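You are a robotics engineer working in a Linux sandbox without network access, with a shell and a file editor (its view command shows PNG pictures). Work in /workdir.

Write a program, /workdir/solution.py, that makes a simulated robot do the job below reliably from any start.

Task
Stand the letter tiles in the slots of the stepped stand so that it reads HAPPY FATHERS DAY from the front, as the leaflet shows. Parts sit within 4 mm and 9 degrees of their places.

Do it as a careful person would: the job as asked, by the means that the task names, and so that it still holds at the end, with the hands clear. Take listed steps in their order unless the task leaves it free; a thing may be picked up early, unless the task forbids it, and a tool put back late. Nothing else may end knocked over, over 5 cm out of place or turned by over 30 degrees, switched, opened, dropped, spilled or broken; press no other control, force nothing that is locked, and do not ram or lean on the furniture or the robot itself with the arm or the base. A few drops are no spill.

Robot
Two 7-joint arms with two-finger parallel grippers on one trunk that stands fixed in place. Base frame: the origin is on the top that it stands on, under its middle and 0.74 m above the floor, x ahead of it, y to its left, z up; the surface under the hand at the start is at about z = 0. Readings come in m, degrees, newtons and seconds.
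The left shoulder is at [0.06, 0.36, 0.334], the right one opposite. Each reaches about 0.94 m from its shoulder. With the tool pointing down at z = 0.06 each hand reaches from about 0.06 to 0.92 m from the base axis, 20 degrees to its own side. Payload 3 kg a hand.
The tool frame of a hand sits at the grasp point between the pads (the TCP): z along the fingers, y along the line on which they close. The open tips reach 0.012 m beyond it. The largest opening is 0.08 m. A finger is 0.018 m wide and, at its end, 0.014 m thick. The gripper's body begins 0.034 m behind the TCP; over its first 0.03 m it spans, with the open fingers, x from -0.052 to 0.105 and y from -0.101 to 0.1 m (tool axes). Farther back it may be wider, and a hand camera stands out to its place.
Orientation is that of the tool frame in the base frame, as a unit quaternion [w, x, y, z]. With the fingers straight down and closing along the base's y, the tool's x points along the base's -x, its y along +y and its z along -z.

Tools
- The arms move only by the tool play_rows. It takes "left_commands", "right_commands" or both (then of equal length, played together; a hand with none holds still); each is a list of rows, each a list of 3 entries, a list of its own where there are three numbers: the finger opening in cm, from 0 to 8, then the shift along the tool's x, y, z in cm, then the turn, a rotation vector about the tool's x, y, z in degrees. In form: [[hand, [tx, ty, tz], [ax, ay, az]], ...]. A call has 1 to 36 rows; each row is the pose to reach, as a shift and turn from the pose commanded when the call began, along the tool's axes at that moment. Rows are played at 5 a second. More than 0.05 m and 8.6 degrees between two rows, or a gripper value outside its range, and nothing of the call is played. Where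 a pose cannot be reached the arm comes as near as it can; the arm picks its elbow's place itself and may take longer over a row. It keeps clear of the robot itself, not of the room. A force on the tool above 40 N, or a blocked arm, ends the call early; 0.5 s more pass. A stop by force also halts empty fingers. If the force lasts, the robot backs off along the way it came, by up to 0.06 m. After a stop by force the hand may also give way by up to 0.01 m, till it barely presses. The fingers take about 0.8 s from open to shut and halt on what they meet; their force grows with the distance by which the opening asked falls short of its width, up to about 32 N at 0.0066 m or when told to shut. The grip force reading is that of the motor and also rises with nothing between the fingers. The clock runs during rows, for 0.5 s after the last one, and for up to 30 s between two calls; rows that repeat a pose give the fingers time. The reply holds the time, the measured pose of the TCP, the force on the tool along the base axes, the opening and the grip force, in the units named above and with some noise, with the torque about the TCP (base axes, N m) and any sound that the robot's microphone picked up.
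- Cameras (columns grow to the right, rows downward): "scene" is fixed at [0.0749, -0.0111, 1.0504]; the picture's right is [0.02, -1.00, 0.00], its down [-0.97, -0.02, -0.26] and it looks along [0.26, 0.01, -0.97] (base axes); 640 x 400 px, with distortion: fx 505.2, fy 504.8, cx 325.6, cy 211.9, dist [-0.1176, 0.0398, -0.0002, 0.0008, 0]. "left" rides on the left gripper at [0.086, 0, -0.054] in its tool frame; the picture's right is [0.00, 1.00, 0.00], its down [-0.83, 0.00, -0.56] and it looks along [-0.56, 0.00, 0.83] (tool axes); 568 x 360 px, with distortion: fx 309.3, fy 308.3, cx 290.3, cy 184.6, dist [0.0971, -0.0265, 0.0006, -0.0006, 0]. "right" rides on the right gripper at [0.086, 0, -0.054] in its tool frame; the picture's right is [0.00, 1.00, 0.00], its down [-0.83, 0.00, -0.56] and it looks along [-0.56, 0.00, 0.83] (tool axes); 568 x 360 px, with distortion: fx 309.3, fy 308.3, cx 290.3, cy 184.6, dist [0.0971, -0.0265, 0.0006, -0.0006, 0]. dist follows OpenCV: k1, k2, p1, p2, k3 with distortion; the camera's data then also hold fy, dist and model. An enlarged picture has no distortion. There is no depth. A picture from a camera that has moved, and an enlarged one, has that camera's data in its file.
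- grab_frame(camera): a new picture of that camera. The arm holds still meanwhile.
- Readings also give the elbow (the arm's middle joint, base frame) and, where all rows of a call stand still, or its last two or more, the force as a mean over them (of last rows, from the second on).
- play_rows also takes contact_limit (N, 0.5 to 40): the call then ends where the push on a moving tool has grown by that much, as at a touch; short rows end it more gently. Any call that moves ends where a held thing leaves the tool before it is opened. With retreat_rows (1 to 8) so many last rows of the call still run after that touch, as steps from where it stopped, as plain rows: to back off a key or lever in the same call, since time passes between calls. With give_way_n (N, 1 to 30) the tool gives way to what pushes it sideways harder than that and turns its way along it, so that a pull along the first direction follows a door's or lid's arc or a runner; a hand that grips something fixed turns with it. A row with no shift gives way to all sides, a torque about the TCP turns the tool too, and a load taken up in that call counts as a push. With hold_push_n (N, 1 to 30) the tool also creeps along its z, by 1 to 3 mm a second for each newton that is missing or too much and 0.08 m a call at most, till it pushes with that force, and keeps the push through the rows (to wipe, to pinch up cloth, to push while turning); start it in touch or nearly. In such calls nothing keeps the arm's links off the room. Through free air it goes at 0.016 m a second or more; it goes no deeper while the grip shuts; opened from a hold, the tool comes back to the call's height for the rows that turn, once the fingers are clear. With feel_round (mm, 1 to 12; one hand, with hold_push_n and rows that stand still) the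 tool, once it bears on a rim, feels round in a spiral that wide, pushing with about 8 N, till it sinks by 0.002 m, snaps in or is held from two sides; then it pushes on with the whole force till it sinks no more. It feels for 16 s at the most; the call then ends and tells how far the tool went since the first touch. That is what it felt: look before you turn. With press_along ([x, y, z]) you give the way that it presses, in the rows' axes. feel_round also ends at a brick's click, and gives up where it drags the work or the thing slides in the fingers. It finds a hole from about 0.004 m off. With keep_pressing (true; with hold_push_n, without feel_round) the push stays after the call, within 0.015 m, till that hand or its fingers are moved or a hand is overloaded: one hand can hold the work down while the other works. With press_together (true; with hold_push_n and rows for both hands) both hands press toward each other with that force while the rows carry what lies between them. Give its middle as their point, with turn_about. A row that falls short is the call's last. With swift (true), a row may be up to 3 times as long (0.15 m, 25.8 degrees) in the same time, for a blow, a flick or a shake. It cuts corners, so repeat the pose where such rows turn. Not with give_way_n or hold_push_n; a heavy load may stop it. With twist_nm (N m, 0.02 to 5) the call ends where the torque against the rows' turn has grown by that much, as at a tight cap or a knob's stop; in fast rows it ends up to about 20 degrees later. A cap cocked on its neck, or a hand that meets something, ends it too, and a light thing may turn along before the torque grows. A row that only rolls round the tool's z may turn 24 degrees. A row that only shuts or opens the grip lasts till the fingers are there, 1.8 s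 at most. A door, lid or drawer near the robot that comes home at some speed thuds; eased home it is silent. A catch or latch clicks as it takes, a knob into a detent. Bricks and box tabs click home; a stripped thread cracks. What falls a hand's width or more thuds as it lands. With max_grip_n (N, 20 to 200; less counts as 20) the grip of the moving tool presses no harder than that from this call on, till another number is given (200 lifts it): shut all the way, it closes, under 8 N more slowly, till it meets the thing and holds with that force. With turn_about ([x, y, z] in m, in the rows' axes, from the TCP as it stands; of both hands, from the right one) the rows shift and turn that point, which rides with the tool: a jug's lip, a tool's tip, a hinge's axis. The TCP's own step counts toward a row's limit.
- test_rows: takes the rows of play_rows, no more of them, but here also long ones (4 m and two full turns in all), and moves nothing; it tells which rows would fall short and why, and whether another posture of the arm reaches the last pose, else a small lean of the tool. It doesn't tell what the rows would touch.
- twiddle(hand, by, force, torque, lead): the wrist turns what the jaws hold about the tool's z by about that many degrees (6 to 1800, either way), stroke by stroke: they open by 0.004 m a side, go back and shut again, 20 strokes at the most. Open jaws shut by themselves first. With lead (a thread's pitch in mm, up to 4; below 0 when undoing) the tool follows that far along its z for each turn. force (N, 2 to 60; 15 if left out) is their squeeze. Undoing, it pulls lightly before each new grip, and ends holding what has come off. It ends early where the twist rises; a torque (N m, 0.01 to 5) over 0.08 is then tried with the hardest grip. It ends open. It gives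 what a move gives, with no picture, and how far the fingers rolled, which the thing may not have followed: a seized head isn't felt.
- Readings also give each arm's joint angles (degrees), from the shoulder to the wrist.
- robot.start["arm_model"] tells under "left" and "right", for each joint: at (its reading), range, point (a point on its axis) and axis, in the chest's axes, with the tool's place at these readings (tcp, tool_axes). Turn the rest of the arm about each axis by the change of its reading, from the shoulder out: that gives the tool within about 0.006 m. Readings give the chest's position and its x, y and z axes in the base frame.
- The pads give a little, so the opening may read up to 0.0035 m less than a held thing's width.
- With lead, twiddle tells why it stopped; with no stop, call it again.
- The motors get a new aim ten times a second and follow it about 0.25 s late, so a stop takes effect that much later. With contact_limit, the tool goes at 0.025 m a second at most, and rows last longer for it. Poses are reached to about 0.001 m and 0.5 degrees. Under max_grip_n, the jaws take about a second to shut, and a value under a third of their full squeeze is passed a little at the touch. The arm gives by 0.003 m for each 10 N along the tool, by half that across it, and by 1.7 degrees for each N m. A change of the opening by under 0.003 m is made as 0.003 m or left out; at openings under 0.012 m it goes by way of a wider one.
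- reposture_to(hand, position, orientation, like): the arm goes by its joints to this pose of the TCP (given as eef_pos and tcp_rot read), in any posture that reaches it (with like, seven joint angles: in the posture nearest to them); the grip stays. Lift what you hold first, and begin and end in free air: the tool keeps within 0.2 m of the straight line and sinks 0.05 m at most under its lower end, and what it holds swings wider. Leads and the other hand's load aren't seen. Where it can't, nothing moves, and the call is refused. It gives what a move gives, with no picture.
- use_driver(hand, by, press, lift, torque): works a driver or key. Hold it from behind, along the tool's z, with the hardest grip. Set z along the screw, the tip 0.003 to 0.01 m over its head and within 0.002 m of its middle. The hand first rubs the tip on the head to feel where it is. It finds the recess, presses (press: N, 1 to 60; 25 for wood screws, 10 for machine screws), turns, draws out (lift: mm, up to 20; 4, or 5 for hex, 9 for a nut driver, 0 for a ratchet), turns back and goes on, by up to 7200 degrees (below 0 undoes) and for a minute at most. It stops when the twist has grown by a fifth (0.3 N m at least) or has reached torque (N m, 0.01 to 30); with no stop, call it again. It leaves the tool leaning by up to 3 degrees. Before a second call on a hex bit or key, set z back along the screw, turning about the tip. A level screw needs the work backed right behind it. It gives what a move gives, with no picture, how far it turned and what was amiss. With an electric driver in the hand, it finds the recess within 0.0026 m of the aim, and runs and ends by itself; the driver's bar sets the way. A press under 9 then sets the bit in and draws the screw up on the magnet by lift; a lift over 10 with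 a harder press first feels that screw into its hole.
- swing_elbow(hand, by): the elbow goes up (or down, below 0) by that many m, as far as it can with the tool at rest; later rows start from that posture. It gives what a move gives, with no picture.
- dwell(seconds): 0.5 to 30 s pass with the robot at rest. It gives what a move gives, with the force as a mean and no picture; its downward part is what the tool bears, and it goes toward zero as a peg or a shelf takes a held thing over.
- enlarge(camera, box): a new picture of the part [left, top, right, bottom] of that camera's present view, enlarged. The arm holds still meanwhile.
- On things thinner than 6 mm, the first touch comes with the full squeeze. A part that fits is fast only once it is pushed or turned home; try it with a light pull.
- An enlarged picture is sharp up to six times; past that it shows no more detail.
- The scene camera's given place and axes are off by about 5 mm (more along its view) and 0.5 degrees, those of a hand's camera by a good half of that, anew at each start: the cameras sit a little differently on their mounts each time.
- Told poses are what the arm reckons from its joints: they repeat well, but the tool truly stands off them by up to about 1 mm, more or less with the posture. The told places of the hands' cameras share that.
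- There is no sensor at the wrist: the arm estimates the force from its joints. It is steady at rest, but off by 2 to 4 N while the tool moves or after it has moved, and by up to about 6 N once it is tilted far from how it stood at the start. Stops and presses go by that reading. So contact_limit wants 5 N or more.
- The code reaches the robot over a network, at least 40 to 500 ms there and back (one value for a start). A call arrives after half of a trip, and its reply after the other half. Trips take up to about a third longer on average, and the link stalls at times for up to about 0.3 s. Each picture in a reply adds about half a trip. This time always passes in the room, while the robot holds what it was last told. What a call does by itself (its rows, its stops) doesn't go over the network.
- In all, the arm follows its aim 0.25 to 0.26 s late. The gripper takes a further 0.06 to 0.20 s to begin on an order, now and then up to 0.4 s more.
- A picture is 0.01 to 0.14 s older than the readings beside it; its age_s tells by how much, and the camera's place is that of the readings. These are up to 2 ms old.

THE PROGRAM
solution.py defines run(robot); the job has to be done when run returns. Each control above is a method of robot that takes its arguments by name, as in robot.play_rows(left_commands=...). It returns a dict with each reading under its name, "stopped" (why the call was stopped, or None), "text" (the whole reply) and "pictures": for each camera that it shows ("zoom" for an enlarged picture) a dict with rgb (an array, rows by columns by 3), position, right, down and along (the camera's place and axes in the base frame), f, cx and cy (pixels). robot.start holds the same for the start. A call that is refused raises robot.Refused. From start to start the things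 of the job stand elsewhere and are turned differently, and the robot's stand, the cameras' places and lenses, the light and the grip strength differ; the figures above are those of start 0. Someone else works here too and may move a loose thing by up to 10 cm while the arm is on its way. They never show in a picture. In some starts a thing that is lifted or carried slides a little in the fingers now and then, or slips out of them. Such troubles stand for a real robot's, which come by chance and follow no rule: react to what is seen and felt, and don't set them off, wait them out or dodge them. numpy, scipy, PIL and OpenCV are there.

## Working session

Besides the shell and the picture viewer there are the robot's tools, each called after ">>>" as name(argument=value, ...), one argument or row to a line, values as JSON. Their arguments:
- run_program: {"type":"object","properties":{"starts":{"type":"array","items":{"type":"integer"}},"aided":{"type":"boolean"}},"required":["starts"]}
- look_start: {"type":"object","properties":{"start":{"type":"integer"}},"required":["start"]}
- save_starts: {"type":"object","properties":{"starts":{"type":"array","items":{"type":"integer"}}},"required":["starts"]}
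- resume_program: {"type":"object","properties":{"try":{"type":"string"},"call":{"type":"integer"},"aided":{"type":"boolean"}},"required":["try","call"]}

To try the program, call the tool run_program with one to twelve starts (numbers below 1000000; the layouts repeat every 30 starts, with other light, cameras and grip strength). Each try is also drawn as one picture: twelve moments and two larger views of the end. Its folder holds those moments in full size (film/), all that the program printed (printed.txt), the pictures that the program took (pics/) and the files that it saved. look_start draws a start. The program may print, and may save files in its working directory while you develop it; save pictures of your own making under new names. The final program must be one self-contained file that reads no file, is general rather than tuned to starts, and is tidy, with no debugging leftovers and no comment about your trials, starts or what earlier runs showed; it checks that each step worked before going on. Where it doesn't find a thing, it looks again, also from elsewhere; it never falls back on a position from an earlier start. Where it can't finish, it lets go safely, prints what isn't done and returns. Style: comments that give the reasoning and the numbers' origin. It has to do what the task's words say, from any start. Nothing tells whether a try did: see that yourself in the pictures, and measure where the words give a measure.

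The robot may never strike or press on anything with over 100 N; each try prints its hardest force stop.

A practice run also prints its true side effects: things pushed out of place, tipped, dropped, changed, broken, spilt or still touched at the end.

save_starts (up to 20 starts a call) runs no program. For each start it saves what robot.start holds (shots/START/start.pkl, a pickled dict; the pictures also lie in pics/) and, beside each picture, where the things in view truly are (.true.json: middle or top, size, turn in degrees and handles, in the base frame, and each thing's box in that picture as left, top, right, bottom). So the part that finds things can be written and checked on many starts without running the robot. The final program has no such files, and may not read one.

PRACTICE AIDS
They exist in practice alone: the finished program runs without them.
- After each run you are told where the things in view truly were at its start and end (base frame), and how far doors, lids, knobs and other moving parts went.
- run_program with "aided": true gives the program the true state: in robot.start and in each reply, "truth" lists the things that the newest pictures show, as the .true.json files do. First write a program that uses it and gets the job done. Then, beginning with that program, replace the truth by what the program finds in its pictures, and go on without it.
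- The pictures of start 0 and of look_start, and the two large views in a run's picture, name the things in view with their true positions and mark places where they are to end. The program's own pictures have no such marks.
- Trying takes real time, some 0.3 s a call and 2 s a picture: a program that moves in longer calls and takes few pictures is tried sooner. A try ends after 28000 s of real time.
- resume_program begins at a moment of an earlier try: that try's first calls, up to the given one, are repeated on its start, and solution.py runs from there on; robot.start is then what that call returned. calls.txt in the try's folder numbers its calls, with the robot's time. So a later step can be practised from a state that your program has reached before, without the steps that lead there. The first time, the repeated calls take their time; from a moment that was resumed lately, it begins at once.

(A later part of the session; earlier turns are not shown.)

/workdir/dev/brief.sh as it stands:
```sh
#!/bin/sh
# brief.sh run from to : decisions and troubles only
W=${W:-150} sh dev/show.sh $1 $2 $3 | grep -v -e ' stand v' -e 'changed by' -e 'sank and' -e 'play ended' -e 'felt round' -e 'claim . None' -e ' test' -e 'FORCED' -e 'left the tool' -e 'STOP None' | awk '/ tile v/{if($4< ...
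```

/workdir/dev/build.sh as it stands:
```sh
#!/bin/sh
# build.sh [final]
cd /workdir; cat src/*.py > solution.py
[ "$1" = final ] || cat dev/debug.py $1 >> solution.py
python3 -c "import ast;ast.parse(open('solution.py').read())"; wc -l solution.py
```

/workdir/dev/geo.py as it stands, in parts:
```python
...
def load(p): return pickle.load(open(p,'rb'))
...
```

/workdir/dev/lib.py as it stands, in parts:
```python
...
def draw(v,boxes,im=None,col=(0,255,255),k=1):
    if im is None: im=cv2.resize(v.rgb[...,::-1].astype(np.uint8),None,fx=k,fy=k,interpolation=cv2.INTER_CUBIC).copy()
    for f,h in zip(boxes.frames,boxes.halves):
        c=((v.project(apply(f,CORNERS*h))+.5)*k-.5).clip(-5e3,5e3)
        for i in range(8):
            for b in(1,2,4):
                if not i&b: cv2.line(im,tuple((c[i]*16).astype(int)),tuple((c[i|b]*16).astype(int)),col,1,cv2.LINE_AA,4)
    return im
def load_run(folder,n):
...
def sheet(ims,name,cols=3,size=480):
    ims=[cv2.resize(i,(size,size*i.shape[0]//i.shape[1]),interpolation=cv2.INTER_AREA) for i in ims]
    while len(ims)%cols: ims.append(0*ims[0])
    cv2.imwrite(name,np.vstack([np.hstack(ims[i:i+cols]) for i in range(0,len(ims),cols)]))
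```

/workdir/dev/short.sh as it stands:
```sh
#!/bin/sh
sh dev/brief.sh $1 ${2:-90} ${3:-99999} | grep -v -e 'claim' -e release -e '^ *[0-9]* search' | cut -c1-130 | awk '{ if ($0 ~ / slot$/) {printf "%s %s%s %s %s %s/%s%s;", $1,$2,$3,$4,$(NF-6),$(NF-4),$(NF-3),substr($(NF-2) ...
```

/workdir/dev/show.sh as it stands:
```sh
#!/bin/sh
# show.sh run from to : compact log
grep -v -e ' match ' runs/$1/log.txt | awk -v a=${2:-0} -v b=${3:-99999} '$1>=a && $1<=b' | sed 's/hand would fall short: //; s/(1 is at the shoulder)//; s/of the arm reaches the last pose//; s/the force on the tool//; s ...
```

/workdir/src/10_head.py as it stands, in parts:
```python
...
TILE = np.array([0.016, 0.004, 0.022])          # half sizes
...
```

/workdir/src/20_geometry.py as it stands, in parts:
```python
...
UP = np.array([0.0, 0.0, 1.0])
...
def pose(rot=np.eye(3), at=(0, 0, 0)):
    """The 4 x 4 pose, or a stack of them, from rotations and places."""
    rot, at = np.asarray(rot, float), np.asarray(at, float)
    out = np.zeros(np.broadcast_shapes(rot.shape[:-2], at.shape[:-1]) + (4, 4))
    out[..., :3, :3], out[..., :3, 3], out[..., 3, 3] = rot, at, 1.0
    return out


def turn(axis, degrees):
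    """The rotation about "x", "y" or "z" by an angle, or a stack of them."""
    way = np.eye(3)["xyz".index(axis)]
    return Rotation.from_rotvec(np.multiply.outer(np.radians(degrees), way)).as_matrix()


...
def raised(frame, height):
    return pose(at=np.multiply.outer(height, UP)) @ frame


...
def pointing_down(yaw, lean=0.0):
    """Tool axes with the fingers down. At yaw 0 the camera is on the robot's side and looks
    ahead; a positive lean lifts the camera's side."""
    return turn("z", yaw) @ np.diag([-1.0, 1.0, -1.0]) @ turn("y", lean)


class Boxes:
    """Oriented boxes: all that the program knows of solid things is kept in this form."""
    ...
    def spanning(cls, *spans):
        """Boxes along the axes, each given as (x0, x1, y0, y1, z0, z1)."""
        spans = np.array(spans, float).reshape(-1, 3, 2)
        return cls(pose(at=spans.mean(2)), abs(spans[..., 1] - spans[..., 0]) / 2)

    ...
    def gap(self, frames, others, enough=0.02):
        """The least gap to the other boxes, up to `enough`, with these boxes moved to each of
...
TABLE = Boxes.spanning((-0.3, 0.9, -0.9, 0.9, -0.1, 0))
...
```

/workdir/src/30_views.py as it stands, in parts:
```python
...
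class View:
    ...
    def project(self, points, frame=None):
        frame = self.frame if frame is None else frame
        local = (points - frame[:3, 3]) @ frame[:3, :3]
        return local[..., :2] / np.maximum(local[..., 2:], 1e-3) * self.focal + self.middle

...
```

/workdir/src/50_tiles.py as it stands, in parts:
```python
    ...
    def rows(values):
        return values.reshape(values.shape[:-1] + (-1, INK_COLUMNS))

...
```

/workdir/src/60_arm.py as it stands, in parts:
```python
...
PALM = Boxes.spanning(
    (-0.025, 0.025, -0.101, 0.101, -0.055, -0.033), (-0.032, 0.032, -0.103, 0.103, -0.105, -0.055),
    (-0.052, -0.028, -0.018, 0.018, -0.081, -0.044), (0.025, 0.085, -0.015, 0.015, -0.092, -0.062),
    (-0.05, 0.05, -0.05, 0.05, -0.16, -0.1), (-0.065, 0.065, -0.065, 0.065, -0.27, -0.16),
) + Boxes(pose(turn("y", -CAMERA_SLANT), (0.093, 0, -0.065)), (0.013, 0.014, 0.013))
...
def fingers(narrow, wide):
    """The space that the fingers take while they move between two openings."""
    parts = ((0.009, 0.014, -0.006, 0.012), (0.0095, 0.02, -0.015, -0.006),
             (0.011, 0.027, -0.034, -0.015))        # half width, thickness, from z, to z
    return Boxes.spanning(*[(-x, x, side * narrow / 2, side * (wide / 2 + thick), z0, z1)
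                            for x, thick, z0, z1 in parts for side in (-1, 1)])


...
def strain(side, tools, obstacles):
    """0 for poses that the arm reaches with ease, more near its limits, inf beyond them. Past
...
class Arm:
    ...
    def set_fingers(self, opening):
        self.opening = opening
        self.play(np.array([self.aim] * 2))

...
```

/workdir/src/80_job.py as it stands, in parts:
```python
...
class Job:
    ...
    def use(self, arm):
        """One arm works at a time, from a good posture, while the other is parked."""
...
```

>>> run_program(
  starts=[137,138,139,140,141,144],
  aided=true,
)

```text
start 137: the program ran to its end; ended at 2267 s after 1113 calls; force stops 0; side effects: none; picture: runs/024_start137/film.png
truly, at the start (base frame, m): letter stand middle [0.363, -0.046, 0.039], turned 70.0 degrees; letter tile middle [0.25, 0.168, 0.027], turned -90.0 degrees; letter tile middle [0.335, -0.351, 0.027], turned -90.0 degrees; letter tile middle [0.42, 0.261, 0.027], turned -90.0 degrees; letter tile middle [0.25, -0.32, 0.027], turned -90.0 degrees; letter tile middle [0.25, 0.23, 0.027], turned -90.0 degrees; letter tile middle [0.25, -0.258, 0.027], turned -90.0 degrees; letter tile middle [0.335, 0.168, 0.027], turned -90.0 degrees; letter tile middle [0.335, -0.289, 0.027], turned -90.0 degrees; letter tile middle [0.335, 0.23, 0.027], turned -90.0 degrees; letter tile middle [0.42, -0.289, 0.027], turned -90.0 degrees; letter tile middle [0.335, 0.292, 0.027], turned -90.0 degrees; letter tile middle [0.25, -0.382, 0.027], turned -90.0 degrees; letter tile middle [0.42, 0.199, 0.027], turned -90.0 degrees; letter tile middle [0.25, 0.292, 0.027], turned -90.0 degrees; letter tile middle [0.42,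 -0.351, 0.027], turned -90.0 degrees
truly, at the end (base frame, m): letter stand middle [0.363, -0.046, 0.039], turned 70.0 degrees; letter tile middle [0.3, -0.107, 0.089], turned 70.0 degrees; letter tile middle [0.414, -0.065, 0.033], turned 70.0 degrees; letter tile middle [0.342, 0.005, 0.089], turned 70.0 degrees; letter tile middle [0.328, -0.032, 0.089], turned 70.0 degrees; letter tile middle [0.428, -0.026, 0.033], turned 70.0 degrees; letter tile middle [0.329, -0.161, 0.061], turned 70.0 degrees; letter tile middle [0.342, -0.123, 0.061], turned 69.0 degrees; letter tile middle [0.356, -0.086, 0.061], turned 70.0 degrees; letter tile middle [0.37, -0.048, 0.061], turned 69.0 degrees; letter tile middle [0.384, -0.011, 0.061], turned 70.0 degrees; letter tile middle [0.399, 0.026, 0.061], turned 70.0 degrees; letter tile middle [0.412, 0.064, 0.061], turned 69.0 degrees; letter tile middle [0.4, -0.101, 0.033], turned 70.0 degrees; letter tile middle [0.314, -0.07, 0.089], turned 70.0 degrees; letter tile middle [0.356, 0.043, 0.089], turned 70.0 degrees
FATHERS, letter 7: the tile left the fingers
FATHERS, letter 7: the S needs another grip
FATHERS, letter 7: the tile left the fingers
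DAY, letter 1: the tile left the fingers
DAY, letter 1: the tile left the fingers
DAY, letter 1: the tile left the fingers
The stand reads HAPPY FATHERS DAY
clock 2268 cpu 403 pics 170

start 138: the program ran to its end; ended at 2776 s after 1202 calls; force stops 0; side effects: none; picture: runs/024_start138/film.png
truly, at the start (base frame, m): letter stand middle [0.326, 0.014, 0.039], turned -96.0 degrees; letter tile middle [0.25, 0.218, 0.027], turned -90.0 degrees; letter tile middle [0.335, -0.301, 0.027], turned -90.0 degrees; letter tile middle [0.42, 0.311, 0.027], turned -90.0 degrees; letter tile middle [0.25, -0.27, 0.027], turned -90.0 degrees; letter tile middle [0.25, 0.28, 0.027], turned -90.0 degrees; letter tile middle [0.25, -0.208, 0.027], turned -90.0 degrees; letter tile middle [0.335, 0.218, 0.027], turned -90.0 degrees; letter tile middle [0.335, -0.239, 0.027], turned -90.0 degrees; letter tile middle [0.335, 0.28, 0.027], turned -90.0 degrees; letter tile middle [0.42, -0.239, 0.027], turned -90.0 degrees; letter tile middle [0.335, 0.342, 0.027], turned -90.0 degrees; letter tile middle [0.25, -0.332, 0.027], turned -90.0 degrees; letter tile middle [0.42, 0.249, 0.027], turned -90.0 degrees; letter tile middle [0.25, 0.342, 0.027], turned -90.0 degrees; letter tile middle [0.42, -0.301, 0.027], turned -90.0 degrees
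truly, at the end (base frame, m): letter stand middle [0.325, 0.013, 0.039], turned -96.0 degrees; letter tile middle [0.317, 0.014, 0.061], turned -96.0 degrees; letter tile middle [0.326, 0.093, 0.061], turned -96.0 degrees; letter tile middle [0.358, -0.03, 0.089], turned -96.0 degrees; letter tile middle [0.363, 0.009, 0.089], turned -96.0 degrees; letter tile middle [0.354, -0.07, 0.089], turned -96.0 degrees; letter tile middle [0.331, 0.133, 0.061], turned -96.0 degrees; letter tile middle [0.272, 0.02, 0.033], turned -96.0 degrees; letter tile middle [0.322, 0.053, 0.061], turned -96.0 degrees; letter tile middle [0.372, 0.089, 0.089], turned -96.0 degrees; letter tile middle [0.313, -0.026, 0.061], turned -96.0 degrees; letter tile middle [0.309, -0.066, 0.061], turned -97.0 degrees; letter tile middle [0.304, -0.105, 0.061], turned -96.0 degrees; letter tile middle [0.034, 0.06, 0.004], turned 150.0 degrees; letter tile middle [0.368, 0.049, 0.089], turned -96.0 degrees; letter tile middle [0.268, -0.02, 0.033], turned -96.0 degrees
FATHERS, letter 7: the tile left the fingers
FATHERS, letter 7: the S needs another grip
FATHERS, letter 7: the tile left the fingers
FATHERS, letter 7: the tile left the fingers
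FATHERS, letter 7: the tile left the fingers
FATHERS, letter 7: the S needs another grip
DAY, letter 1: the tile left the fingers
DAY, letter 1: the tile left the fingers
DAY, letter 1: the tile left the fingers
DAY, letter 1: the tile left the fingers
Not in place: D of DAY
clock 2776 cpu 565 pics 198

start 139: the program ran to its end; ended at 1854 s after 840 calls; force stops 0; side effects: none; picture: runs/024_start139/film.png
truly, at the start (base frame, m): letter stand middle [0.321, -0.006, 0.039], turned -82.0 degrees; letter tile middle [0.25, 0.218, 0.027], turned -90.0 degrees; letter tile middle [0.335, -0.301, 0.027], turned -90.0 degrees; letter tile middle [0.42, 0.311, 0.027], turned -90.0 degrees; letter tile middle [0.25, -0.27, 0.027], turned -90.0 degrees; letter tile middle [0.25, 0.28, 0.027], turned -90.0 degrees; letter tile middle [0.25, -0.208, 0.027], turned -90.0 degrees; letter tile middle [0.335, 0.218, 0.027], turned -90.0 degrees; letter tile middle [0.335, -0.239, 0.027], turned -90.0 degrees; letter tile middle [0.335, 0.28, 0.027], turned -90.0 degrees; letter tile middle [0.42, -0.239, 0.027], turned -90.0 degrees; letter tile middle [0.335, 0.342, 0.027], turned -90.0 degrees; letter tile middle [0.25, -0.332, 0.027], turned -90.0 degrees; letter tile middle [0.42, 0.249, 0.027], turned -90.0 degrees; letter tile middle [0.25, 0.342, 0.027], turned -90.0 degrees; letter tile middle [0.42, -0.301, 0.027], turned -90.0 degrees
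truly, at the end (base frame, m): letter stand middle [0.321, -0.006, 0.039], turned -82.0 degrees; letter tile middle [0.348, 0.079, 0.089], turned -82.0 degrees; letter tile middle [0.302, 0.073, 0.061], turned -82.0 degrees; letter tile middle [0.364, -0.04, 0.089], turned -83.0 degrees; letter tile middle [0.359, -0.001, 0.089], turned -82.0 degrees; letter tile middle [0.369, -0.08, 0.089], turned -82.0 degrees; letter tile middle [0.298, 0.112, 0.061], turned -82.0 degrees; letter tile middle [0.267, -0.012, 0.033], turned -82.0 degrees; letter tile middle [0.307, 0.033, 0.061], turned -82.0 degrees; letter tile middle [0.313, -0.007, 0.061], turned -82.0 degrees; letter tile middle [0.318, -0.046, 0.061], turned -82.0 degrees; letter tile middle [0.323, -0.086, 0.061], turned -82.0 degrees; letter tile middle [0.328, -0.126, 0.061], turned -82.0 degrees; letter tile middle [0.263, 0.027, 0.033], turned -83.0 degrees; letter tile middle [0.354, 0.039, 0.089], turned -82.0 degrees; letter tile middle [0.273, -0.052, 0.033], turned -82.0 degrees
FATHERS, letter 7: the tile left the fingers
FATHERS, letter 7: the fingers closed to 0 mm on the S
FATHERS, letter 7: the tile left the fingers
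DAY, letter 1: the tile left the fingers
DAY, letter 1: the tile left the fingers
DAY, letter 1: the tile left the fingers
The stand reads HAPPY FATHERS DAY
clock 1854 cpu 330 pics 148

start 140: the program ran to its end; ended at 3637 s after 1663 calls; force stops 0; side effects: ls tile12 is still touched; picture: runs/024_start140/film.png
truly, at the start (base frame, m): letter stand middle [0.278, 0.043, 0.039], turned -8.0 degrees; letter tile middle [0.25, 0.218, 0.027], turned -90.0 degrees; letter tile middle [0.335, -0.301, 0.027], turned -90.0 degrees; letter tile middle [0.42, 0.311, 0.027], turned -90.0 degrees; letter tile middle [0.25, -0.27, 0.027], turned -90.0 degrees; letter tile middle [0.25, 0.28, 0.027], turned -90.0 degrees; letter tile middle [0.25, -0.208, 0.027], turned -90.0 degrees; letter tile middle [0.335, 0.218, 0.027], turned -90.0 degrees; letter tile middle [0.335, -0.239, 0.027], turned -90.0 degrees; letter tile middle [0.335, 0.28, 0.027], turned -90.0 degrees; letter tile middle [0.42, -0.239, 0.027], turned -90.0 degrees; letter tile middle [0.335, 0.342, 0.027], turned -90.0 degrees; letter tile middle [0.25, -0.332, 0.027], turned -90.0 degrees; letter tile middle [0.42, 0.249, 0.027], turned -90.0 degrees; letter tile middle [0.25, 0.342, 0.027], turned -90.0 degrees; letter tile middle [0.42, -0.301, 0.027], turned -90.0 degrees
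truly, at the end (base frame, m): letter stand middle [0.278, 0.043, 0.039], turned -8.0 degrees; letter tile middle [0.205, 0.092, 0.089], turned -8.0 degrees; letter tile middle [0.198, 0.047, 0.061], turned -8.0 degrees; letter tile middle [0.323, 0.076, 0.089], turned -8.0 degrees; letter tile middle [0.284, 0.081, 0.089], turned -8.0 degrees; letter tile middle [0.363, 0.07, 0.089], turned -7.0 degrees; letter tile middle [0.158, 0.052, 0.061], turned -8.0 degrees; letter tile middle [0.271, -0.01, 0.033], turned -8.0 degrees; letter tile middle [0.237, 0.041, 0.061], turned -8.0 degrees; letter tile middle [0.278, 0.036, 0.061], turned -8.0 degrees; letter tile middle [0.317, 0.03, 0.061], turned -8.0 degrees; letter tile middle [0.356, 0.024, 0.061], turned -8.0 degrees; letter tile middle [0.396, 0.019, 0.061], turned -8.0 degrees; letter tile middle [0.059, 0.007, 0.016], turned -175.0 degrees; letter tile middle [0.243, 0.086, 0.089], turned -8.0 degrees; letter tile middle [0.311, -0.016, 0.033], turned -8.0 degrees
FATHERS, letter 7: the tile left the fingers
FATHERS, letter 7: the tile left the fingers
DAY, letter 1: the tile left the fingers
DAY, letter 1: the tile left the fingers
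DAY, letter 1: the tile left the fingers
DAY, letter 1: the D isn't to be seen
DAY, letter 1: the D isn't to be seen
DAY, letter 1: the D isn't to be seen
DAY, letter 1: the D isn't to be seen
Not in place: D of DAY
clock 3637 cpu 1275 pics 323

start 141: the program ran to its end; ended at 1820 s after 822 calls; force stops 0; side effects: none; picture: runs/024_start141/film.png
truly, at the start (base frame, m): letter stand middle [0.349, 0.068, 0.039], turned 141.0 degrees; letter tile middle [0.25, 0.268, 0.027], turned -90.0 degrees; letter tile middle [0.335, -0.251, 0.027], turned -90.0 degrees; letter tile middle [0.42, 0.361, 0.027], turned -90.0 degrees; letter tile middle [0.25, -0.22, 0.027], turned -90.0 degrees; letter tile middle [0.25, 0.33, 0.027], turned -90.0 degrees; letter tile middle [0.25, -0.158, 0.027], turned -90.0 degrees; letter tile middle [0.335, 0.268, 0.027], turned -90.0 degrees; letter tile middle [0.335, -0.189, 0.027], turned -90.0 degrees; letter tile middle [0.335, 0.33, 0.027], turned -90.0 degrees; letter tile middle [0.42, -0.189, 0.027], turned -90.0 degrees; letter tile middle [0.335, 0.392, 0.027], turned -90.0 degrees; letter tile middle [0.25, -0.282, 0.027], turned -90.0 degrees; letter tile middle [0.42, 0.299, 0.027], turned -90.0 degrees; letter tile middle [0.25, 0.392, 0.027], turned -90.0 degrees; letter tile middle [0.42, -0.251, 0.027], turned -90.0 degrees
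truly, at the end (base frame, m): letter stand middle [0.349, 0.068, 0.039], turned 141.0 degrees; letter tile middle [0.387, -0.011, 0.089], turned 141.0 degrees; letter tile middle [0.382, 0.11, 0.033], turned 141.0 degrees; letter tile middle [0.324, 0.039, 0.089], turned 141.0 degrees; letter tile middle [0.293, 0.064, 0.089], turned 141.0 degrees; letter tile middle [0.262, 0.089, 0.089], turned 141.0 degrees; letter tile middle [0.446, -0.001, 0.061], turned 141.0 degrees; letter tile middle [0.416, 0.024, 0.061], turned 141.0 degrees; letter tile middle [0.384, 0.05, 0.061], turned 141.0 degrees; letter tile middle [0.354, 0.074, 0.061], turned 141.0 degrees; letter tile middle [0.322, 0.1, 0.061], turned 141.0 degrees; letter tile middle [0.291, 0.125, 0.061], turned 141.0 degrees; letter tile middle [0.26, 0.15, 0.061], turned 141.0 degrees; letter tile middle [0.414, 0.085, 0.033], turned 141.0 degrees; letter tile middle [0.355, 0.014, 0.089], turned 141.0 degrees; letter tile middle [0.351, 0.135, 0.033], turned 141.0 degrees
FATHERS, letter 7: the tile left the fingers
FATHERS, letter 7: the tile left the fingers
DAY, letter 1: the tile left the fingers
DAY, letter 1: the tile left the fingers
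DAY, letter 1: the tile left the fingers
The stand reads HAPPY FATHERS DAY
clock 1820 cpu 339 pics 135

start 144: the program ran to its end; ended at 2112 s after 933 calls; force stops 0; side effects: none; picture: runs/024_start144/film.png
truly, at the start (base frame, m): letter stand middle [0.378, 0.043, 0.039], turned -88.0 degrees; letter tile middle [0.25, 0.268, 0.027], turned -90.0 degrees; letter tile middle [0.335, -0.251, 0.027], turned -90.0 degrees; letter tile middle [0.42, 0.361, 0.027], turned -90.0 degrees; letter tile middle [0.25, -0.22, 0.027], turned -90.0 degrees; letter tile middle [0.25, 0.33, 0.027], turned -90.0 degrees; letter tile middle [0.25, -0.158, 0.027], turned -90.0 degrees; letter tile middle [0.335, 0.268, 0.027], turned -90.0 degrees; letter tile middle [0.335, -0.189, 0.027], turned -90.0 degrees; letter tile middle [0.335, 0.33, 0.027], turned -90.0 degrees; letter tile middle [0.42, -0.189, 0.027], turned -90.0 degrees; letter tile middle [0.335, 0.392, 0.027], turned -90.0 degrees; letter tile middle [0.25, -0.282, 0.027], turned -90.0 degrees; letter tile middle [0.42, 0.299, 0.027], turned -90.0 degrees; letter tile middle [0.25, 0.392, 0.027], turned -90.0 degrees; letter tile middle [0.42, -0.251, 0.027], turned -90.0 degrees
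truly, at the end (base frame, m): letter stand middle [0.378, 0.043, 0.039], turned -88.0 degrees; letter tile middle [0.414, 0.125, 0.089], turned -88.0 degrees; letter tile middle [0.367, 0.123, 0.061], turned -88.0 degrees; letter tile middle [0.416, 0.045, 0.089], turned -87.0 degrees; letter tile middle [0.417, 0.005, 0.089], turned -88.0 degrees; letter tile middle [0.418, -0.035, 0.089], turned -88.0 degrees; letter tile middle [0.367, 0.163, 0.061], turned -88.0 degrees; letter tile middle [0.324, 0.041, 0.033], turned -89.0 degrees; letter tile middle [0.369, 0.083, 0.061], turned -88.0 degrees; letter tile middle [0.37, 0.044, 0.061], turned -88.0 degrees; letter tile middle [0.372, 0.003, 0.061], turned -88.0 degrees; letter tile middle [0.372, -0.037, 0.061], turned -88.0 degrees; letter tile middle [0.374, -0.077, 0.061], turned -88.0 degrees; letter tile middle [0.323, 0.082, 0.033], turned -88.0 degrees; letter tile middle [0.415, 0.085, 0.089], turned -88.0 degrees; letter tile middle [0.326, 0.002, 0.033], turned -88.0 degrees
FATHERS, letter 7: the tile left the fingers
FATHERS, letter 7: the tile left the fingers
FATHERS, letter 7: the S needs another grip
DAY, letter 1: the tile left the fingers
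DAY, letter 1: the tile left the fingers
DAY, letter 1: the tile left the fingers
The stand reads HAPPY FATHERS DAY
clock 2112 cpu 345 pics 150
```

```bash
cd /workdir; sh dev/short.sh 024_start138 700 | cut -c1-140; echo; sh dev/brief.sh 024_start140 1500 2700 | cut -c1-140 | grep -v -e claim -e release
```

```text
710 (1,6) S 0] x/20f;
 727 MISHAP the S needs another grip
 748 (1, 6) S [160 69 22] z[0 0 -10] y[5 9 0] read left y 30 blind g415 [160 69 16] z[-5 9 0] y[-9 -5 0]
 779 MISHAP the tile left the fingers
 833 FOUND S [250 92 15] z[-8 1 -6] y[-6 1 8] False err [0 0 -1] tilt 124/125
 850 INSPECT True
 870 (1, 6) S [250 92 15] z[-8 1 -6] y[-6 1 8] right x 14 blind g220 [160 69 4] z[-9 -5 0] y[0 0 10]
 900 MISHAP the tile left the fingers
 964 FOUND S [207 70 4] z[-3 -10 0] y[0 0 -10] True err [1 0 0] tilt 90/90
 994 (1, 6) S [207 70 4] z[-3 -10 0] y[0 0 -10] read left x 30 blind g101 [160 69 22] z[0 0 10] y[-5 9 0]
 1046 tile v80 0.68 [-0.1 -0.4 -1.5] [-0.1 0 -0.1]
1072 (1,6) S read x/30b;
 1100 DROP 27 37 [265 -58 170] z[3 1 -9] y[5 -9 1]
 1102 MISHAP the tile left the fingers
 1168 FOUND S [255 -107 26] z[-3 10 0] y[0 0 10] False err [0 -1 0] tilt 90/90
 1195 (1, 6) S [255 -107 26] z[-3 10 0] y[0 0 10] left z 0 blind g1167 [480 -271 4] z[5 -9 0] y[0 0 10]
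 1268 (1, 6) S [480 -270 4] z[5 -9 0] y[0 0 10] right x 30 blind g167 [500 -171 22] z[0 0 10] y[0 -10 0]
 1314 tile v93 0.68 [0 0 -0.6] [0 0.1 -0.2]
 1336 INSPECT True
1357 (1,6) S 0] x/10f;
 1366 MISHAP the S needs another grip
 1390 (1, 6) S [501 -170 22] z[0 0 -10] y[0 -10 0] read right x 10 front g291 [160 69 22] z[0 0 -10] y[9 -5 0]
 1434 (1, 6) S [160 70 22] z[0 0 -10] y[9 -5 0] read right y 60 blind g517 [480 -271 16] z[0 10 0] y[10 0 0]
1520 (1,6) S read y/30b;
 1546 tile v105 0.66 [1.9 0 3.1] [-0.1 2.8 -0.2]
 1556 tile v106 0.66 [0.1 0.6 1.4] [-0.1 0 0 ]
 1569 tile v107 0.63 [0.1 -0.3 1.6] [-2.3 0.4 1 ]
1569 (1,1) A read y/10b;1619 (1,3) H 0] y/0b;1681 (1,5) R read y/10b;1721 (2,0) D read x/10f;
 1744 DROP 5 12 [360 169 168] z[-2 0 -10] y[0 10 0]
 1745 MISHAP the tile left the fingers
 1810 FOUND D [353 295 18] z[0 -10 0] y[0 0 10] False err [0 0 0] tilt 90/90
 1830 (2, 0) D [353 295 18] z[0 -10 0] y[0 0 10] right x 0 blind g133 [160 69 4] z[5 9 0] y[0 0 10]
 1899 (2, 0) D [160 70 4] z[5 9 0] y[0 0 10] right x 30 blind g167 [160 69 22] z[0 0 10] y[5 9 0]
1955 (2,0) D 0] x/0f;
 1973 tile v134 0.68 [-0.3 0.2 0 ] [0 0 0.2]
 1987 MISHAP the tile left the fingers
 2055 FOUND D [178 156 4] z[-8 -6 0] y[0 0 -10] True err [1 0 0] tilt 90/90
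 2055 (2, 0) D [178 156 4] z[-8 -6 0] y[0 0 -10] read right x 0 front g67 [160 69 4] z[5 9 0] y[0 0 -10]
 2094 MISHAP the tile left the fingers
 2104 INSPECT True
 2168 FOUND D [174 140 4] z[-2 -10 0] y[0 0 -10] True err [0 0 0] tilt 90/90
 2168 (2, 0) D [174 140 4] z[-2 -10 0] y[0 0 -10] read right z 0 front g969 [480 -271 4] z[5 -9 0] y[0 0 -10]
 2245 (2, 0) D [479 -271 4] z[5 -9 0] y[0 0 -10] read right x 30 blind g101 [160 69 22] z[0 0 10] y[-5 -9 0]
2314 (2,0) D read x/10b;
 2336 DROP 7 26 [193 67 168] z[0 -1 -10] y[-10 0 0]
 2338 MISHAP the tile left the fingers
 2401 FOUND D [35 60 4] z[-5 -9 0] y[0 0 -10] True err [1 0 0] tilt 90/90
 2401 none (2, 0) [35 60 4] z[-5 -9 0] y[0 0 -10]
 2401 MAKE_WAY None
 2401 SHOVE False [35 60 4] z[-5 -9 0] y[0 0 -10]
 2461 FOUND D [35 59 4] z[-5 -9 0] y[0 0 -10] True err [1 -1 0] tilt 90/90
 2476 INSPECT True
 2476 none (2, 0) [35 59 4] z[-5 -9 0] y[0 0 -10]
 2476 MAKE_WAY None
 2476 SHOVE False [35 59 4] z[-5 -9 0] y[0 0 -10]
 2529 FOUND D [35 60 4] z[-5 -9 0] y[0 0 -10] True err [1 0 0] tilt 90/90
2546 (2,2) Y read x/0f;2597 (2,1) A read x/10f;
 2636 none (2, 0) [35 60 4] z[-5 -9 0] y[0 0 -10]
 2636 MAKE_WAY None
 2636 SHOVE False [35 60 4] z[-5 -9 0] y[0 0 -10]
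 2689 FOUND D [35 59 4] z[-5 -9 0] y[0 0 -10] True err [1 -1 0] tilt 90/90
 2689 none (2, 0) [35 59 4] z[-5 -9 0] y[0 0 -10]
 2689 MAKE_WAY None
 2689 SHOVE False [35 59 4] z[-5 -9 0] y[0 0 -10]
 2744 FOUND D [35 60 3] z[-5 -8 0] y[0 0 -10] True err [1 0 -1] tilt 92/90
 2744 none (2, 0) [35 60 3] z[-5 -8 0] y[0 0 -10]
 2744 MAKE_WAY None
 2744 SHOVE False [35 60 3] z[-5 -8 0] y[0 0 -10]
 2769 INSPECT True


 1500 search D []
 1528 search D ['0.47 [80 -448 85]', '0.45 [93 -434 22]']
 1528 MISHAP no arm can look at that place
 1528 search D []
 1528 MISHAP no arm can look at that place
 1528 search D []
 1559 search D ['0.51 [25 288 4]', '0.41 [47 284 4]']
 1581 MISHAP no arm can look at that place
 1581 search D []
 1581 MISHAP no arm can look at that place
 1586 search D []
 1603 search D ['0.53 [520 -500 4]', '0.43 [294 -104 47]']
 1637 search D []
 1686 search D ['0.63 [320 440 119]', '0.40 [475 493 103]']
 1720 search D []
 1741 MISHAP the D isn't to be seen
 1768 INSPECT True
 1783 search D []
 1827 search D ['0.39 [289 43 72]', '0.32 [313 39 72]']
 1862 search D []
 1902 search D ['0.55 [37 -288 33]', '0.45 [24 -289 4]']
 1932 search D []
 1932 MISHAP no arm can look at that place
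 1950 search D ['0.55 [53 -281 4]']
 1950 FOUND D [53 -281 4] z[9 5 0] y[0 0 10] False err [-6 -288 -12] tilt 90/90
 1950 none (2, 0) [53 -281 4] z[9 5 0] y[0 0 10]
 1950 MAKE_WAY None
 1950 SHOVE False [53 -281 4] z[9 5 0] y[0 0 10]
 1985 search D ['0.54 [-3 -295 4]', '0.46 [54 -285 4]']
 2003 SHORT proached as far as the arm can: row 8 (row 8: the arm would meet the other arm; short by 0.003 m and 0.0 degrees) right_eef_pos:
 2004 SHORT proached as far as the arm can: row 2 (row 2: the arm would meet the other arm; short by 0.004 m and 0.0 degrees) right_eef_pos:
 2006 SHORT proached as far as the arm can: row 2 (row 2: the arm would meet the other arm; short by 0.004 m and 0.0 degrees) right_eef_pos:
 2007 SHORT proached as far as the arm can: row 2 (row 2: the arm would meet the other arm; short by 0.004 m and 0.0 degrees) right_eef_pos:
 2008 SHORT proached as far as the arm can: row 2 (row 2: the arm would meet the other arm; short by 0.004 m and 0.0 degrees) right_eef_pos:
 2009 SHORT proached as far as the arm can: row 2 (row 2: the arm would meet the other arm; short by 0.004 m and 0.0 degrees) right_eef_pos:
 2010 SHORT proached as far as the arm can: row 2 (row 2: the arm would meet the other arm; short by 0.004 m and 0.0 degrees) right_eef_pos:
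 2011 SHORT proached as far as the arm can: row 2 (row 2: the arm would meet the other arm; short by 0.004 m and 0.0 degrees) right_eef_pos:
 2012 SHORT proached as far as the arm can: row 2 (row 2: the arm would meet the other arm; short by 0.004 m and 0.0 degrees) right_eef_pos:
 2013 SHORT proached as far as the arm can: row 2 (row 2: the arm would meet the other arm; short by 0.004 m and 0.0 degrees) right_eef_pos:
 2014 SHORT proached as far as the arm can: row 2 (row 2: the arm would meet the other arm; short by 0.004 m and 0.0 degrees) right_eef_pos:
 2017 MISHAP no arm can look at that place
 2017 search D []
 2049 search D ['0.57 [12 -284 16]', '0.57 [32 -278 16]']
 2049 MISHAP no arm can look at that place
 2049 search D []
 2084 MISHAP no arm can look at that place
 2084 search D []
 2107 search D ['0.50 [16 55 28]', '0.48 [33 14 16]']
 2121 search D []
 2168 search D ['0.39 [525 -497 4]']
 2187 search D []
 2209 search D ['0.50 [345 115 4]', '0.38 [346 107 94]']
 2243 search D []
 2281 search D ['0.51 [43 285 4]']
 2302 MISHAP no arm can look at that place
 2302 search D []
 2310 search D ['0.38 [507 526 16]', '0.32 [520 506 4]']
 2310 MISHAP no arm can look at that place
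 2310 search D []
 2310 MISHAP no arm can look at that place
 2310 search D []
 2310 MISHAP the D isn't to be seen
 2336 MISHAP no arm can look at that place
 2343 search D ['0.42 [63 -292 13]']
 2363 search D ['0.51 [53 -283 4]']
 2363 FOUND D [53 -283 4] z[10 2 0] y[0 0 10] False err [-6 -290 -12] tilt 90/90
 2363 none (2, 0) [53 -283 4] z[10 2 0] y[0 0 10]
 2363 MAKE_WAY None
 2363 SHOVE False [53 -283 4] z[10 2 0] y[0 0 10]
 2413 MISHAP no arm can look at that place
 2413 search D ['0.58 [19 -281 16]']
 2426 MISHAP no arm can look at that place
 2426 search D []
 2434 search D ['0.40 [53 -283 4]']
 2454 MISHAP no arm can look at that place
 2455 search D []
 2474 search D ['0.72 [77 -218 81]', '0.58 [86 -196 103]']
 2493 search D []
 2539 search D ['0.36 [232 -268 38]', '0.31 [508 -504 4]']
 2567 search D []
 2609 search D ['0.62 [224 -184 58]', '0.41 [327 131 4]']
 2639 search D []
```

```bash
cd /workdir && sh dev/short.sh 024_start140 1000 1480 | cut -c1-140; grep -n 'search D\|match' runs/024_start140/log.txt | awk '$2>=2100 && $2<=2125' | cut -c1-120 | head -8; grep 'match' runs/024_start138/log.txt | awk '$1>=2350 && $1<=2401' | cut -c1-100 | awk '{print $1,$3,$4,$5}' | uniq
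```

```text
 1147 FOUND D [257 47 72] z[-1 -4 9] y[1 9 4] False err [0 0 0] tilt 21/21
1147 (2,0) D 4] x/1f;
 1180 DROP 1 5 [250 29 175] z[0 0 -10] y[-10 1 0]
 1182 MISHAP the tile left the fingers
 1245 FOUND D [213 -83 4] z[3 9 0] y[0 0 -10] True err [0 0 0] tilt 90/90
 1272 (2, 0) D [213 -83 4] z[3 9 0] y[0 0 -10] read left x 10 front g79 [520 252 4] z[5 9 0] y[0 0 -10]
1316 (2,0) D read x/30b;
 1354 DROP 21 23 [255 6 179] z[1 8 -6] y[10 -2 0]
 1356 MISHAP the tile left the fingers

884:  2107   match [179] 0.12 [ 5. 58. 22.] z[ 0.  0. 10.] y[-10.   3.   0.]
885:  2107   match [179] 0.50 [16. 55. 28.] z[5. 2. 8.] y[ 5.  8. -5.]
886:  2107   match [179] 0.36 [17. 60. 22.] z[ 0. -0. 10.] y[ 8.  6. -0.]
887:  2107   match [178, 179] 0.00 [315.  74. 100.] z[  0.   0. -10.] y[ 1. 10.  0.]
888:  2107   match [178, 179] 0.00 [316.  75.  99.] z[  0.   0. -10.] y[ 1. 10.  0.]
889:  2107   match [178, 179] 0.00 [315.  74. 100.] z[ -0.  -0. -10.] y[ 1. 10. -0.]
890:  2107   match [179] 0.33 [ 90. 124.   4.] z[-5.  8.  0.] y[ -0.   0. -10.]
891:  2107   match [179] 0.00 [ 95. 120.  11.] z[-2.  7.  7.] y[ 6. -5.  6.]
2356 [158, 159] 0.87
2356 [158, 159] 0.86
2356 [158, 159] 0.88
2356 [158, 159] 0.87
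2356 [158, 159] 0.86
2356 [158, 159] 0.87
2356 [158, 159] 0.86
2356 [158, 159] 0.88
2356 [159] 0.02 [132.
2356 [159] 0.55 [
2356 [159] 0.00 [105.
2356 [158, 159] 0.87
2356 [158, 159] 0.86
2356 [158, 159] 0.87
2356 [158, 159] 0.48
2356 [158, 159] 0.41
2356 [158, 159] 0.09
2401 [160, 161, 162]
```

```bash
cd /workdir && cat > /tmp/v1.py <<'E'
exec(open('/workdir/dev/lib.py').read())
ims=[]
M=Boxes.spanning((-0.1, 0.06, -0.06, 0.06, 0, 0.2))
for F,n in (('138',158),('138',160),('138',161),('138',162),('140',179),('140',180)):
    v,r=load_run('runs/024_start'+F,n); im=draw(v,M)
    if F=='140': draw(v,Boxes(pose(turn('z',-175)@turn('y',90),(.059,.007,.016)),TILE),im,(255,0,255))
    ims.append(im); print(F,n,v.eye,v.tool[:3,3],v.d['side'])
sheet(ims,'/tmp/a.png',3,568)
E
python3 /tmp/v1.py
```

```text
138 158 [0.15  0.121 0.33 ] [0.194 0.077 0.25 ] right
138 160 [0.155 0.182 0.136] [0.086 0.111 0.115] right
138 161 [0.179 0.185 0.196] [0.108 0.123 0.163] right
138 162 [0.223 0.028 0.197] [0.13  0.043 0.163] right
140 179 [ 0.272 -0.113  0.319] [ 0.24  -0.046  0.245] left
140 180 [0.232 0.025 0.216] [0.131 0.039 0.193] left
```

View /tmp/a.png

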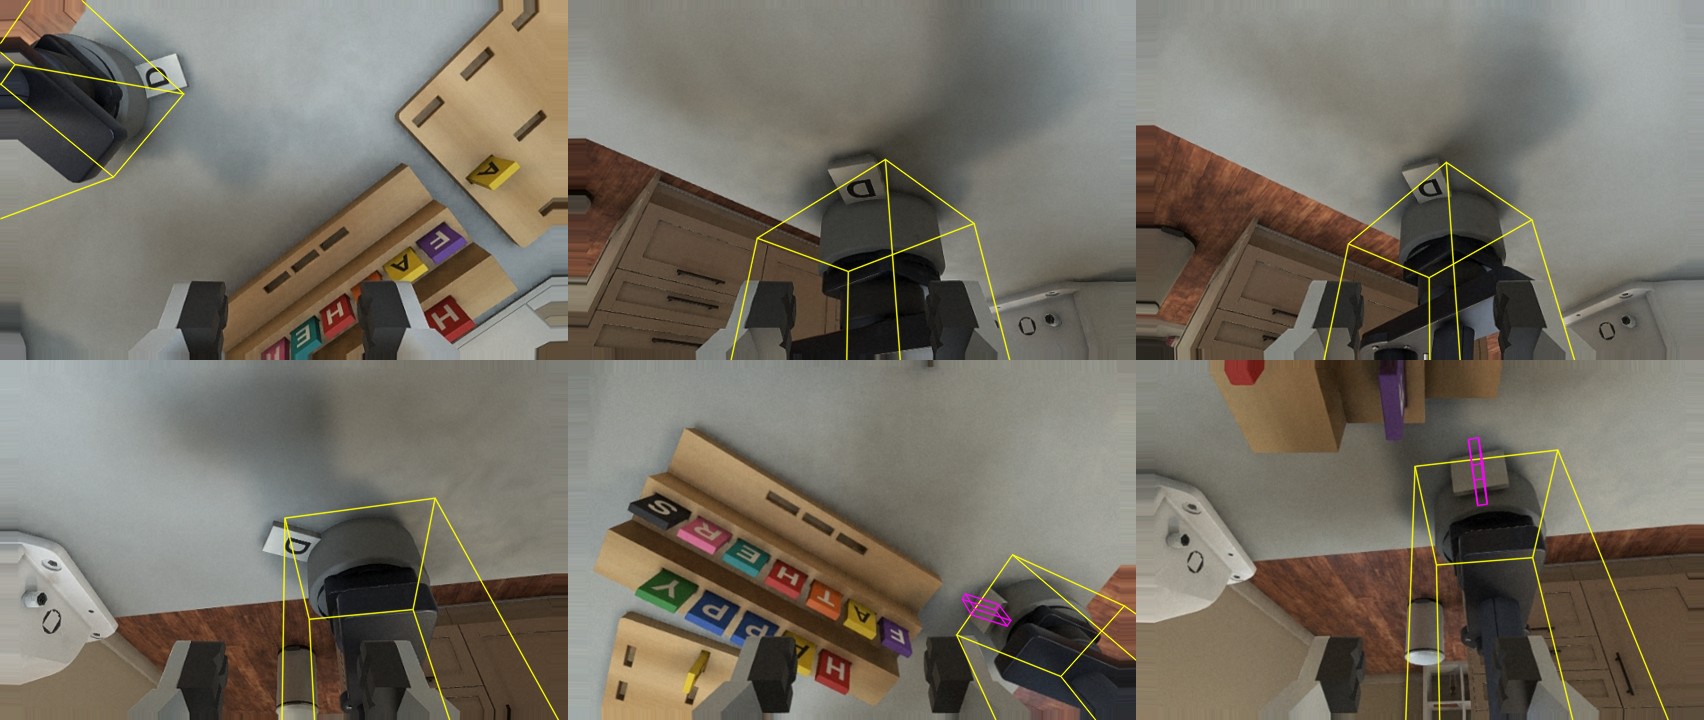

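```bash
cd /workdir && cat > /tmp/v1.py <<'E'
exec(open('/workdir/dev/lib.py').read())
ims=[]
def ring(v,im,r,z,k,col,cx=0):
    a=np.radians(np.arange(0,361,6)); P=np.c_[cx+r*np.cos(a),r*np.sin(a),z+0*a]
    c=((v.project(P)+.5)*k-.5); cv2.polylines(im,[(c*16).astype(np.int32)],False,col,1,cv2.LINE_AA,4)
for F,n in (('138',158),('138',160),('138',161),('138',162),('140',179),('140',180)):
    v,r=load_run('runs/024_start'+F,n); v.rgb=255*(v.rgb/255)**.55; k=3; im=draw(v,Boxes.spanning((-.03,.03,-.03,.03,.04,.3)),k=k)
    ring(v,im,.045,0,k,(0,255,0)); ring(v,im,.045,.04,k,(0,0,255))
    c=v.project(np.array([[0,0,.04]]))[0]*k
    ims.append(cv2.getRectSubPix(im,(660,660),(float(c[0]),float(c[1]))))
sheet(ims,'/tmp/a.png',3,520)
E
python3 /tmp/v1.py
cat > dev/x_mast.py <<'E'

def run(robot):
    job = Job(robot); out = []
    far = Boxes.spanning((0.3, 0.9, -0.9, 0.9, 0, 0.27))
    job.use(job.arms[0]); arm = job.arms[0]
    arm.opening = 0; arm.set_fingers(0)
    rng = np.random.default_rng(0); n = 0
    while n < 420:
        b = rng.uniform(-100, 100); r = rng.uniform(.05, .12); lean = rng.uniform(0, 60); tw = b + rng.uniform(-70, 70); yaw = rng.uniform(0, 360)
        rot = turn('z', tw) @ turn('y', lean) @ pointing_down(yaw)
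        tool = pose(rot, turn('z', b)[:, 0] * r + UP * rng.uniform(.02, .05))
        sh = PALM + fingers(0, 0)
        if not np.isfinite(strain('left', tool[None], TABLE)[0]) or sh.gap(tool[None], TABLE)[0] < 0: continue
        g = sh.gap(tool[None], Boxes.spanning((-.025, .025, -.025, .025, 0, 1)), .1)[0]
        if not 0 < g < .07: continue
        n += 1
        path = arm.path((arm.aim, arm.aim, raised(tool, .14), tool), .15, 45)
        text = robot.test_rows(**arm.rows(path))['text']
        out.append((tool, len(path), text))
    _pk.dump(out, open('probe.pkl', 'wb')); print(len(out), sum('fall short' in o[2] for o in out))
E
sh dev/build.sh dev/x_mast.py
```

```text
1978 solution.py
```

>>> run_program(
  starts=[0],
  aided=true,
)

```text
start 0: the program ran to its end; ended at 54 s after 429 calls; force stops 0; side effects: none; picture: runs/025_start0/film.png
truly, at the start (base frame, m): letter stand middle [0.363, -0.005, 0.039], turned 83.0 degrees; letter tile middle [0.25, 0.218, 0.027], turned -90.0 degrees; letter tile middle [0.335, -0.301, 0.027], turned -90.0 degrees; letter tile middle [0.42, 0.311, 0.027], turned -90.0 degrees; letter tile middle [0.25, -0.27, 0.027], turned -90.0 degrees; letter tile middle [0.25, 0.28, 0.027], turned -90.0 degrees; letter tile middle [0.25, -0.208, 0.027], turned -90.0 degrees; letter tile middle [0.335, 0.218, 0.027], turned -90.0 degrees; letter tile middle [0.335, -0.239, 0.027], turned -90.0 degrees; letter tile middle [0.335, 0.28, 0.027], turned -90.0 degrees; letter tile middle [0.42, -0.239, 0.027], turned -90.0 degrees; letter tile middle [0.335, 0.342, 0.027], turned -90.0 degrees; letter tile middle [0.25, -0.332, 0.027], turned -90.0 degrees; letter tile middle [0.42, 0.249,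 0.027], turned -90.0 degrees; letter tile middle [0.25, 0.342, 0.027], turned -90.0 degrees; letter tile middle [0.42, -0.301, 0.027], turned -90.0 degrees
truly, at the end (base frame, m): letter stand middle [0.363, -0.005, 0.039], turned 83.0 degrees; letter tile middle [0.25, 0.218, 0.027], turned -90.0 degrees; letter tile middle [0.335, -0.301, 0.027], turned -90.0 degrees; letter tile middle [0.42, 0.311, 0.027], turned -90.0 degrees; letter tile middle [0.25, -0.27, 0.027], turned -90.0 degrees; letter tile middle [0.25, -0.208, 0.027], turned -90.0 degrees; letter tile middle [0.335, 0.218, 0.027], turned -90.0 degrees; letter tile middle [0.335, -0.239, 0.027], turned -90.0 degrees; letter tile middle [0.335, 0.28, 0.027], turned -90.0 degrees; letter tile middle [0.42, -0.239, 0.027], turned -90.0 degrees; letter tile middle [0.335, 0.342, 0.027], turned -90.0 degrees; letter tile middle [0.25, -0.332, 0.027], turned -90.0 degrees; letter tile middle [0.42, 0.249, 0.027], turned -90.0 degrees; letter tile middle [0.42, -0.301, 0.027], turned -90.0 degrees; leaflet middle [0.604, -0.088, 0.133], turned -94.0 degrees
420 153
```

```bash
cd /workdir && cat > /tmp/pm.py <<'E'
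exec(open('/workdir/dev/lib.py').read())
import re,collections
o=pickle.load(open('runs/025_start0/probe.pkl','rb'))
C=collections.Counter(re.sub(r'[\d.]+','#',t.split('fall short')[1])[:110] if 'fall short' in t else 'ok' for _,_,t in o)
for k,n in C.most_common(8): print(n,k)
print([t for _,_,t in o if 'fall short' in t][0][:400])
sh=PALM+fingers(0,0); T=np.array([a[0] for a in o]); bad=np.array(['fall short' in a[2] for a in o])
def octa(r,z0,z1): return Boxes([pose(turn('z',a),UP*(z0+z1)/2) for a in (0,45,90,135)],[(r,.414*r,(z1-z0)/2)]*4)
for nm,B in (('col.025',octa(.025,0,1)),('foot',octa(.045,0,.04)+octa(.025,0,1)),('sq',Boxes.spanning((-.025,.025,-.025,.025,0,1)))):
    g=sh.gap(T,B,.1); print(nm,[(int(lo*1000),'%d/%d'%(bad[k].sum(),k.sum())) for lo in np.arange(-.01,.07,.005) for k in [(g>=lo)&(g<lo+.005)]])
E
python3 /tmp/pm.py
```

```text
267 ok
44 : row # (row #: the arm would meet the robot's body; short by # m and # degrees; no clear posture reaches the 
21 : row #, # (row #: the arm would meet the robot's body; short by # m and # degrees; another posture of the arm
21 : row #, # (row #: the arm would meet the robot's body; short by # m and # degrees; no clear posture reaches t
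18 : row #, # (row #: the arm would meet the other arm; short by # m and # degrees; another posture of the arm re
13 : row # (row #: the arm would meet the robot's body; short by # m and # degrees; another posture of the arm re
11 : row #, # (row #: the arm would meet the other arm; short by # m and # degrees; no clear posture reaches the 
9 : row #, #, # (row #: the arm would meet the robot's body; short by # m and # degrees; another posture of the 
left hand would fall short: row 4 (row 4: the arm would meet the robot's body; short by 0.02 m and 0.0 degrees; no clear posture reaches the last pose from here)
col.025 [(-10, '0/0'), (-5, '0/0'), (0, '22/29'), (4, '30/56'), (10, '32/63'), (15, '18/40'), (19, '18/48'), (25, '12/42'), (30, '2/36'), (34, '7/36'), (40, '2/16'), (45, '4/16'), (49, '1/12'), (55, '5/15'), (60, '0/6'), (65, '0/3')]
foot [(-10, '7/7'), (-5, '17/17'), (0, '29/36'), (4, '27/58'), (10, '16/56'), (15, '13/45'), (19, '14/45'), (25, '9/42'), (30, '7/42'), (34, '7/35'), (40, '2/12'), (45, '0/9'), (49, '1/12'), (55, '0/0'), (60, '0/0'), (65, '0/0')]
sq [(-10, '0/0'), (-5, '0/0'), (0, '46/69'), (4, '37/68'), (10, '19/50'), (15, '13/41'), (19, '14/41'), (25, '7/38'), (30, '2/27'), (34, '5/26'), (40, '4/17'), (45, '2/14'), (49, '2/12'), (55, '2/10'), (60, '0/6'), (65, '0/1')]
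```

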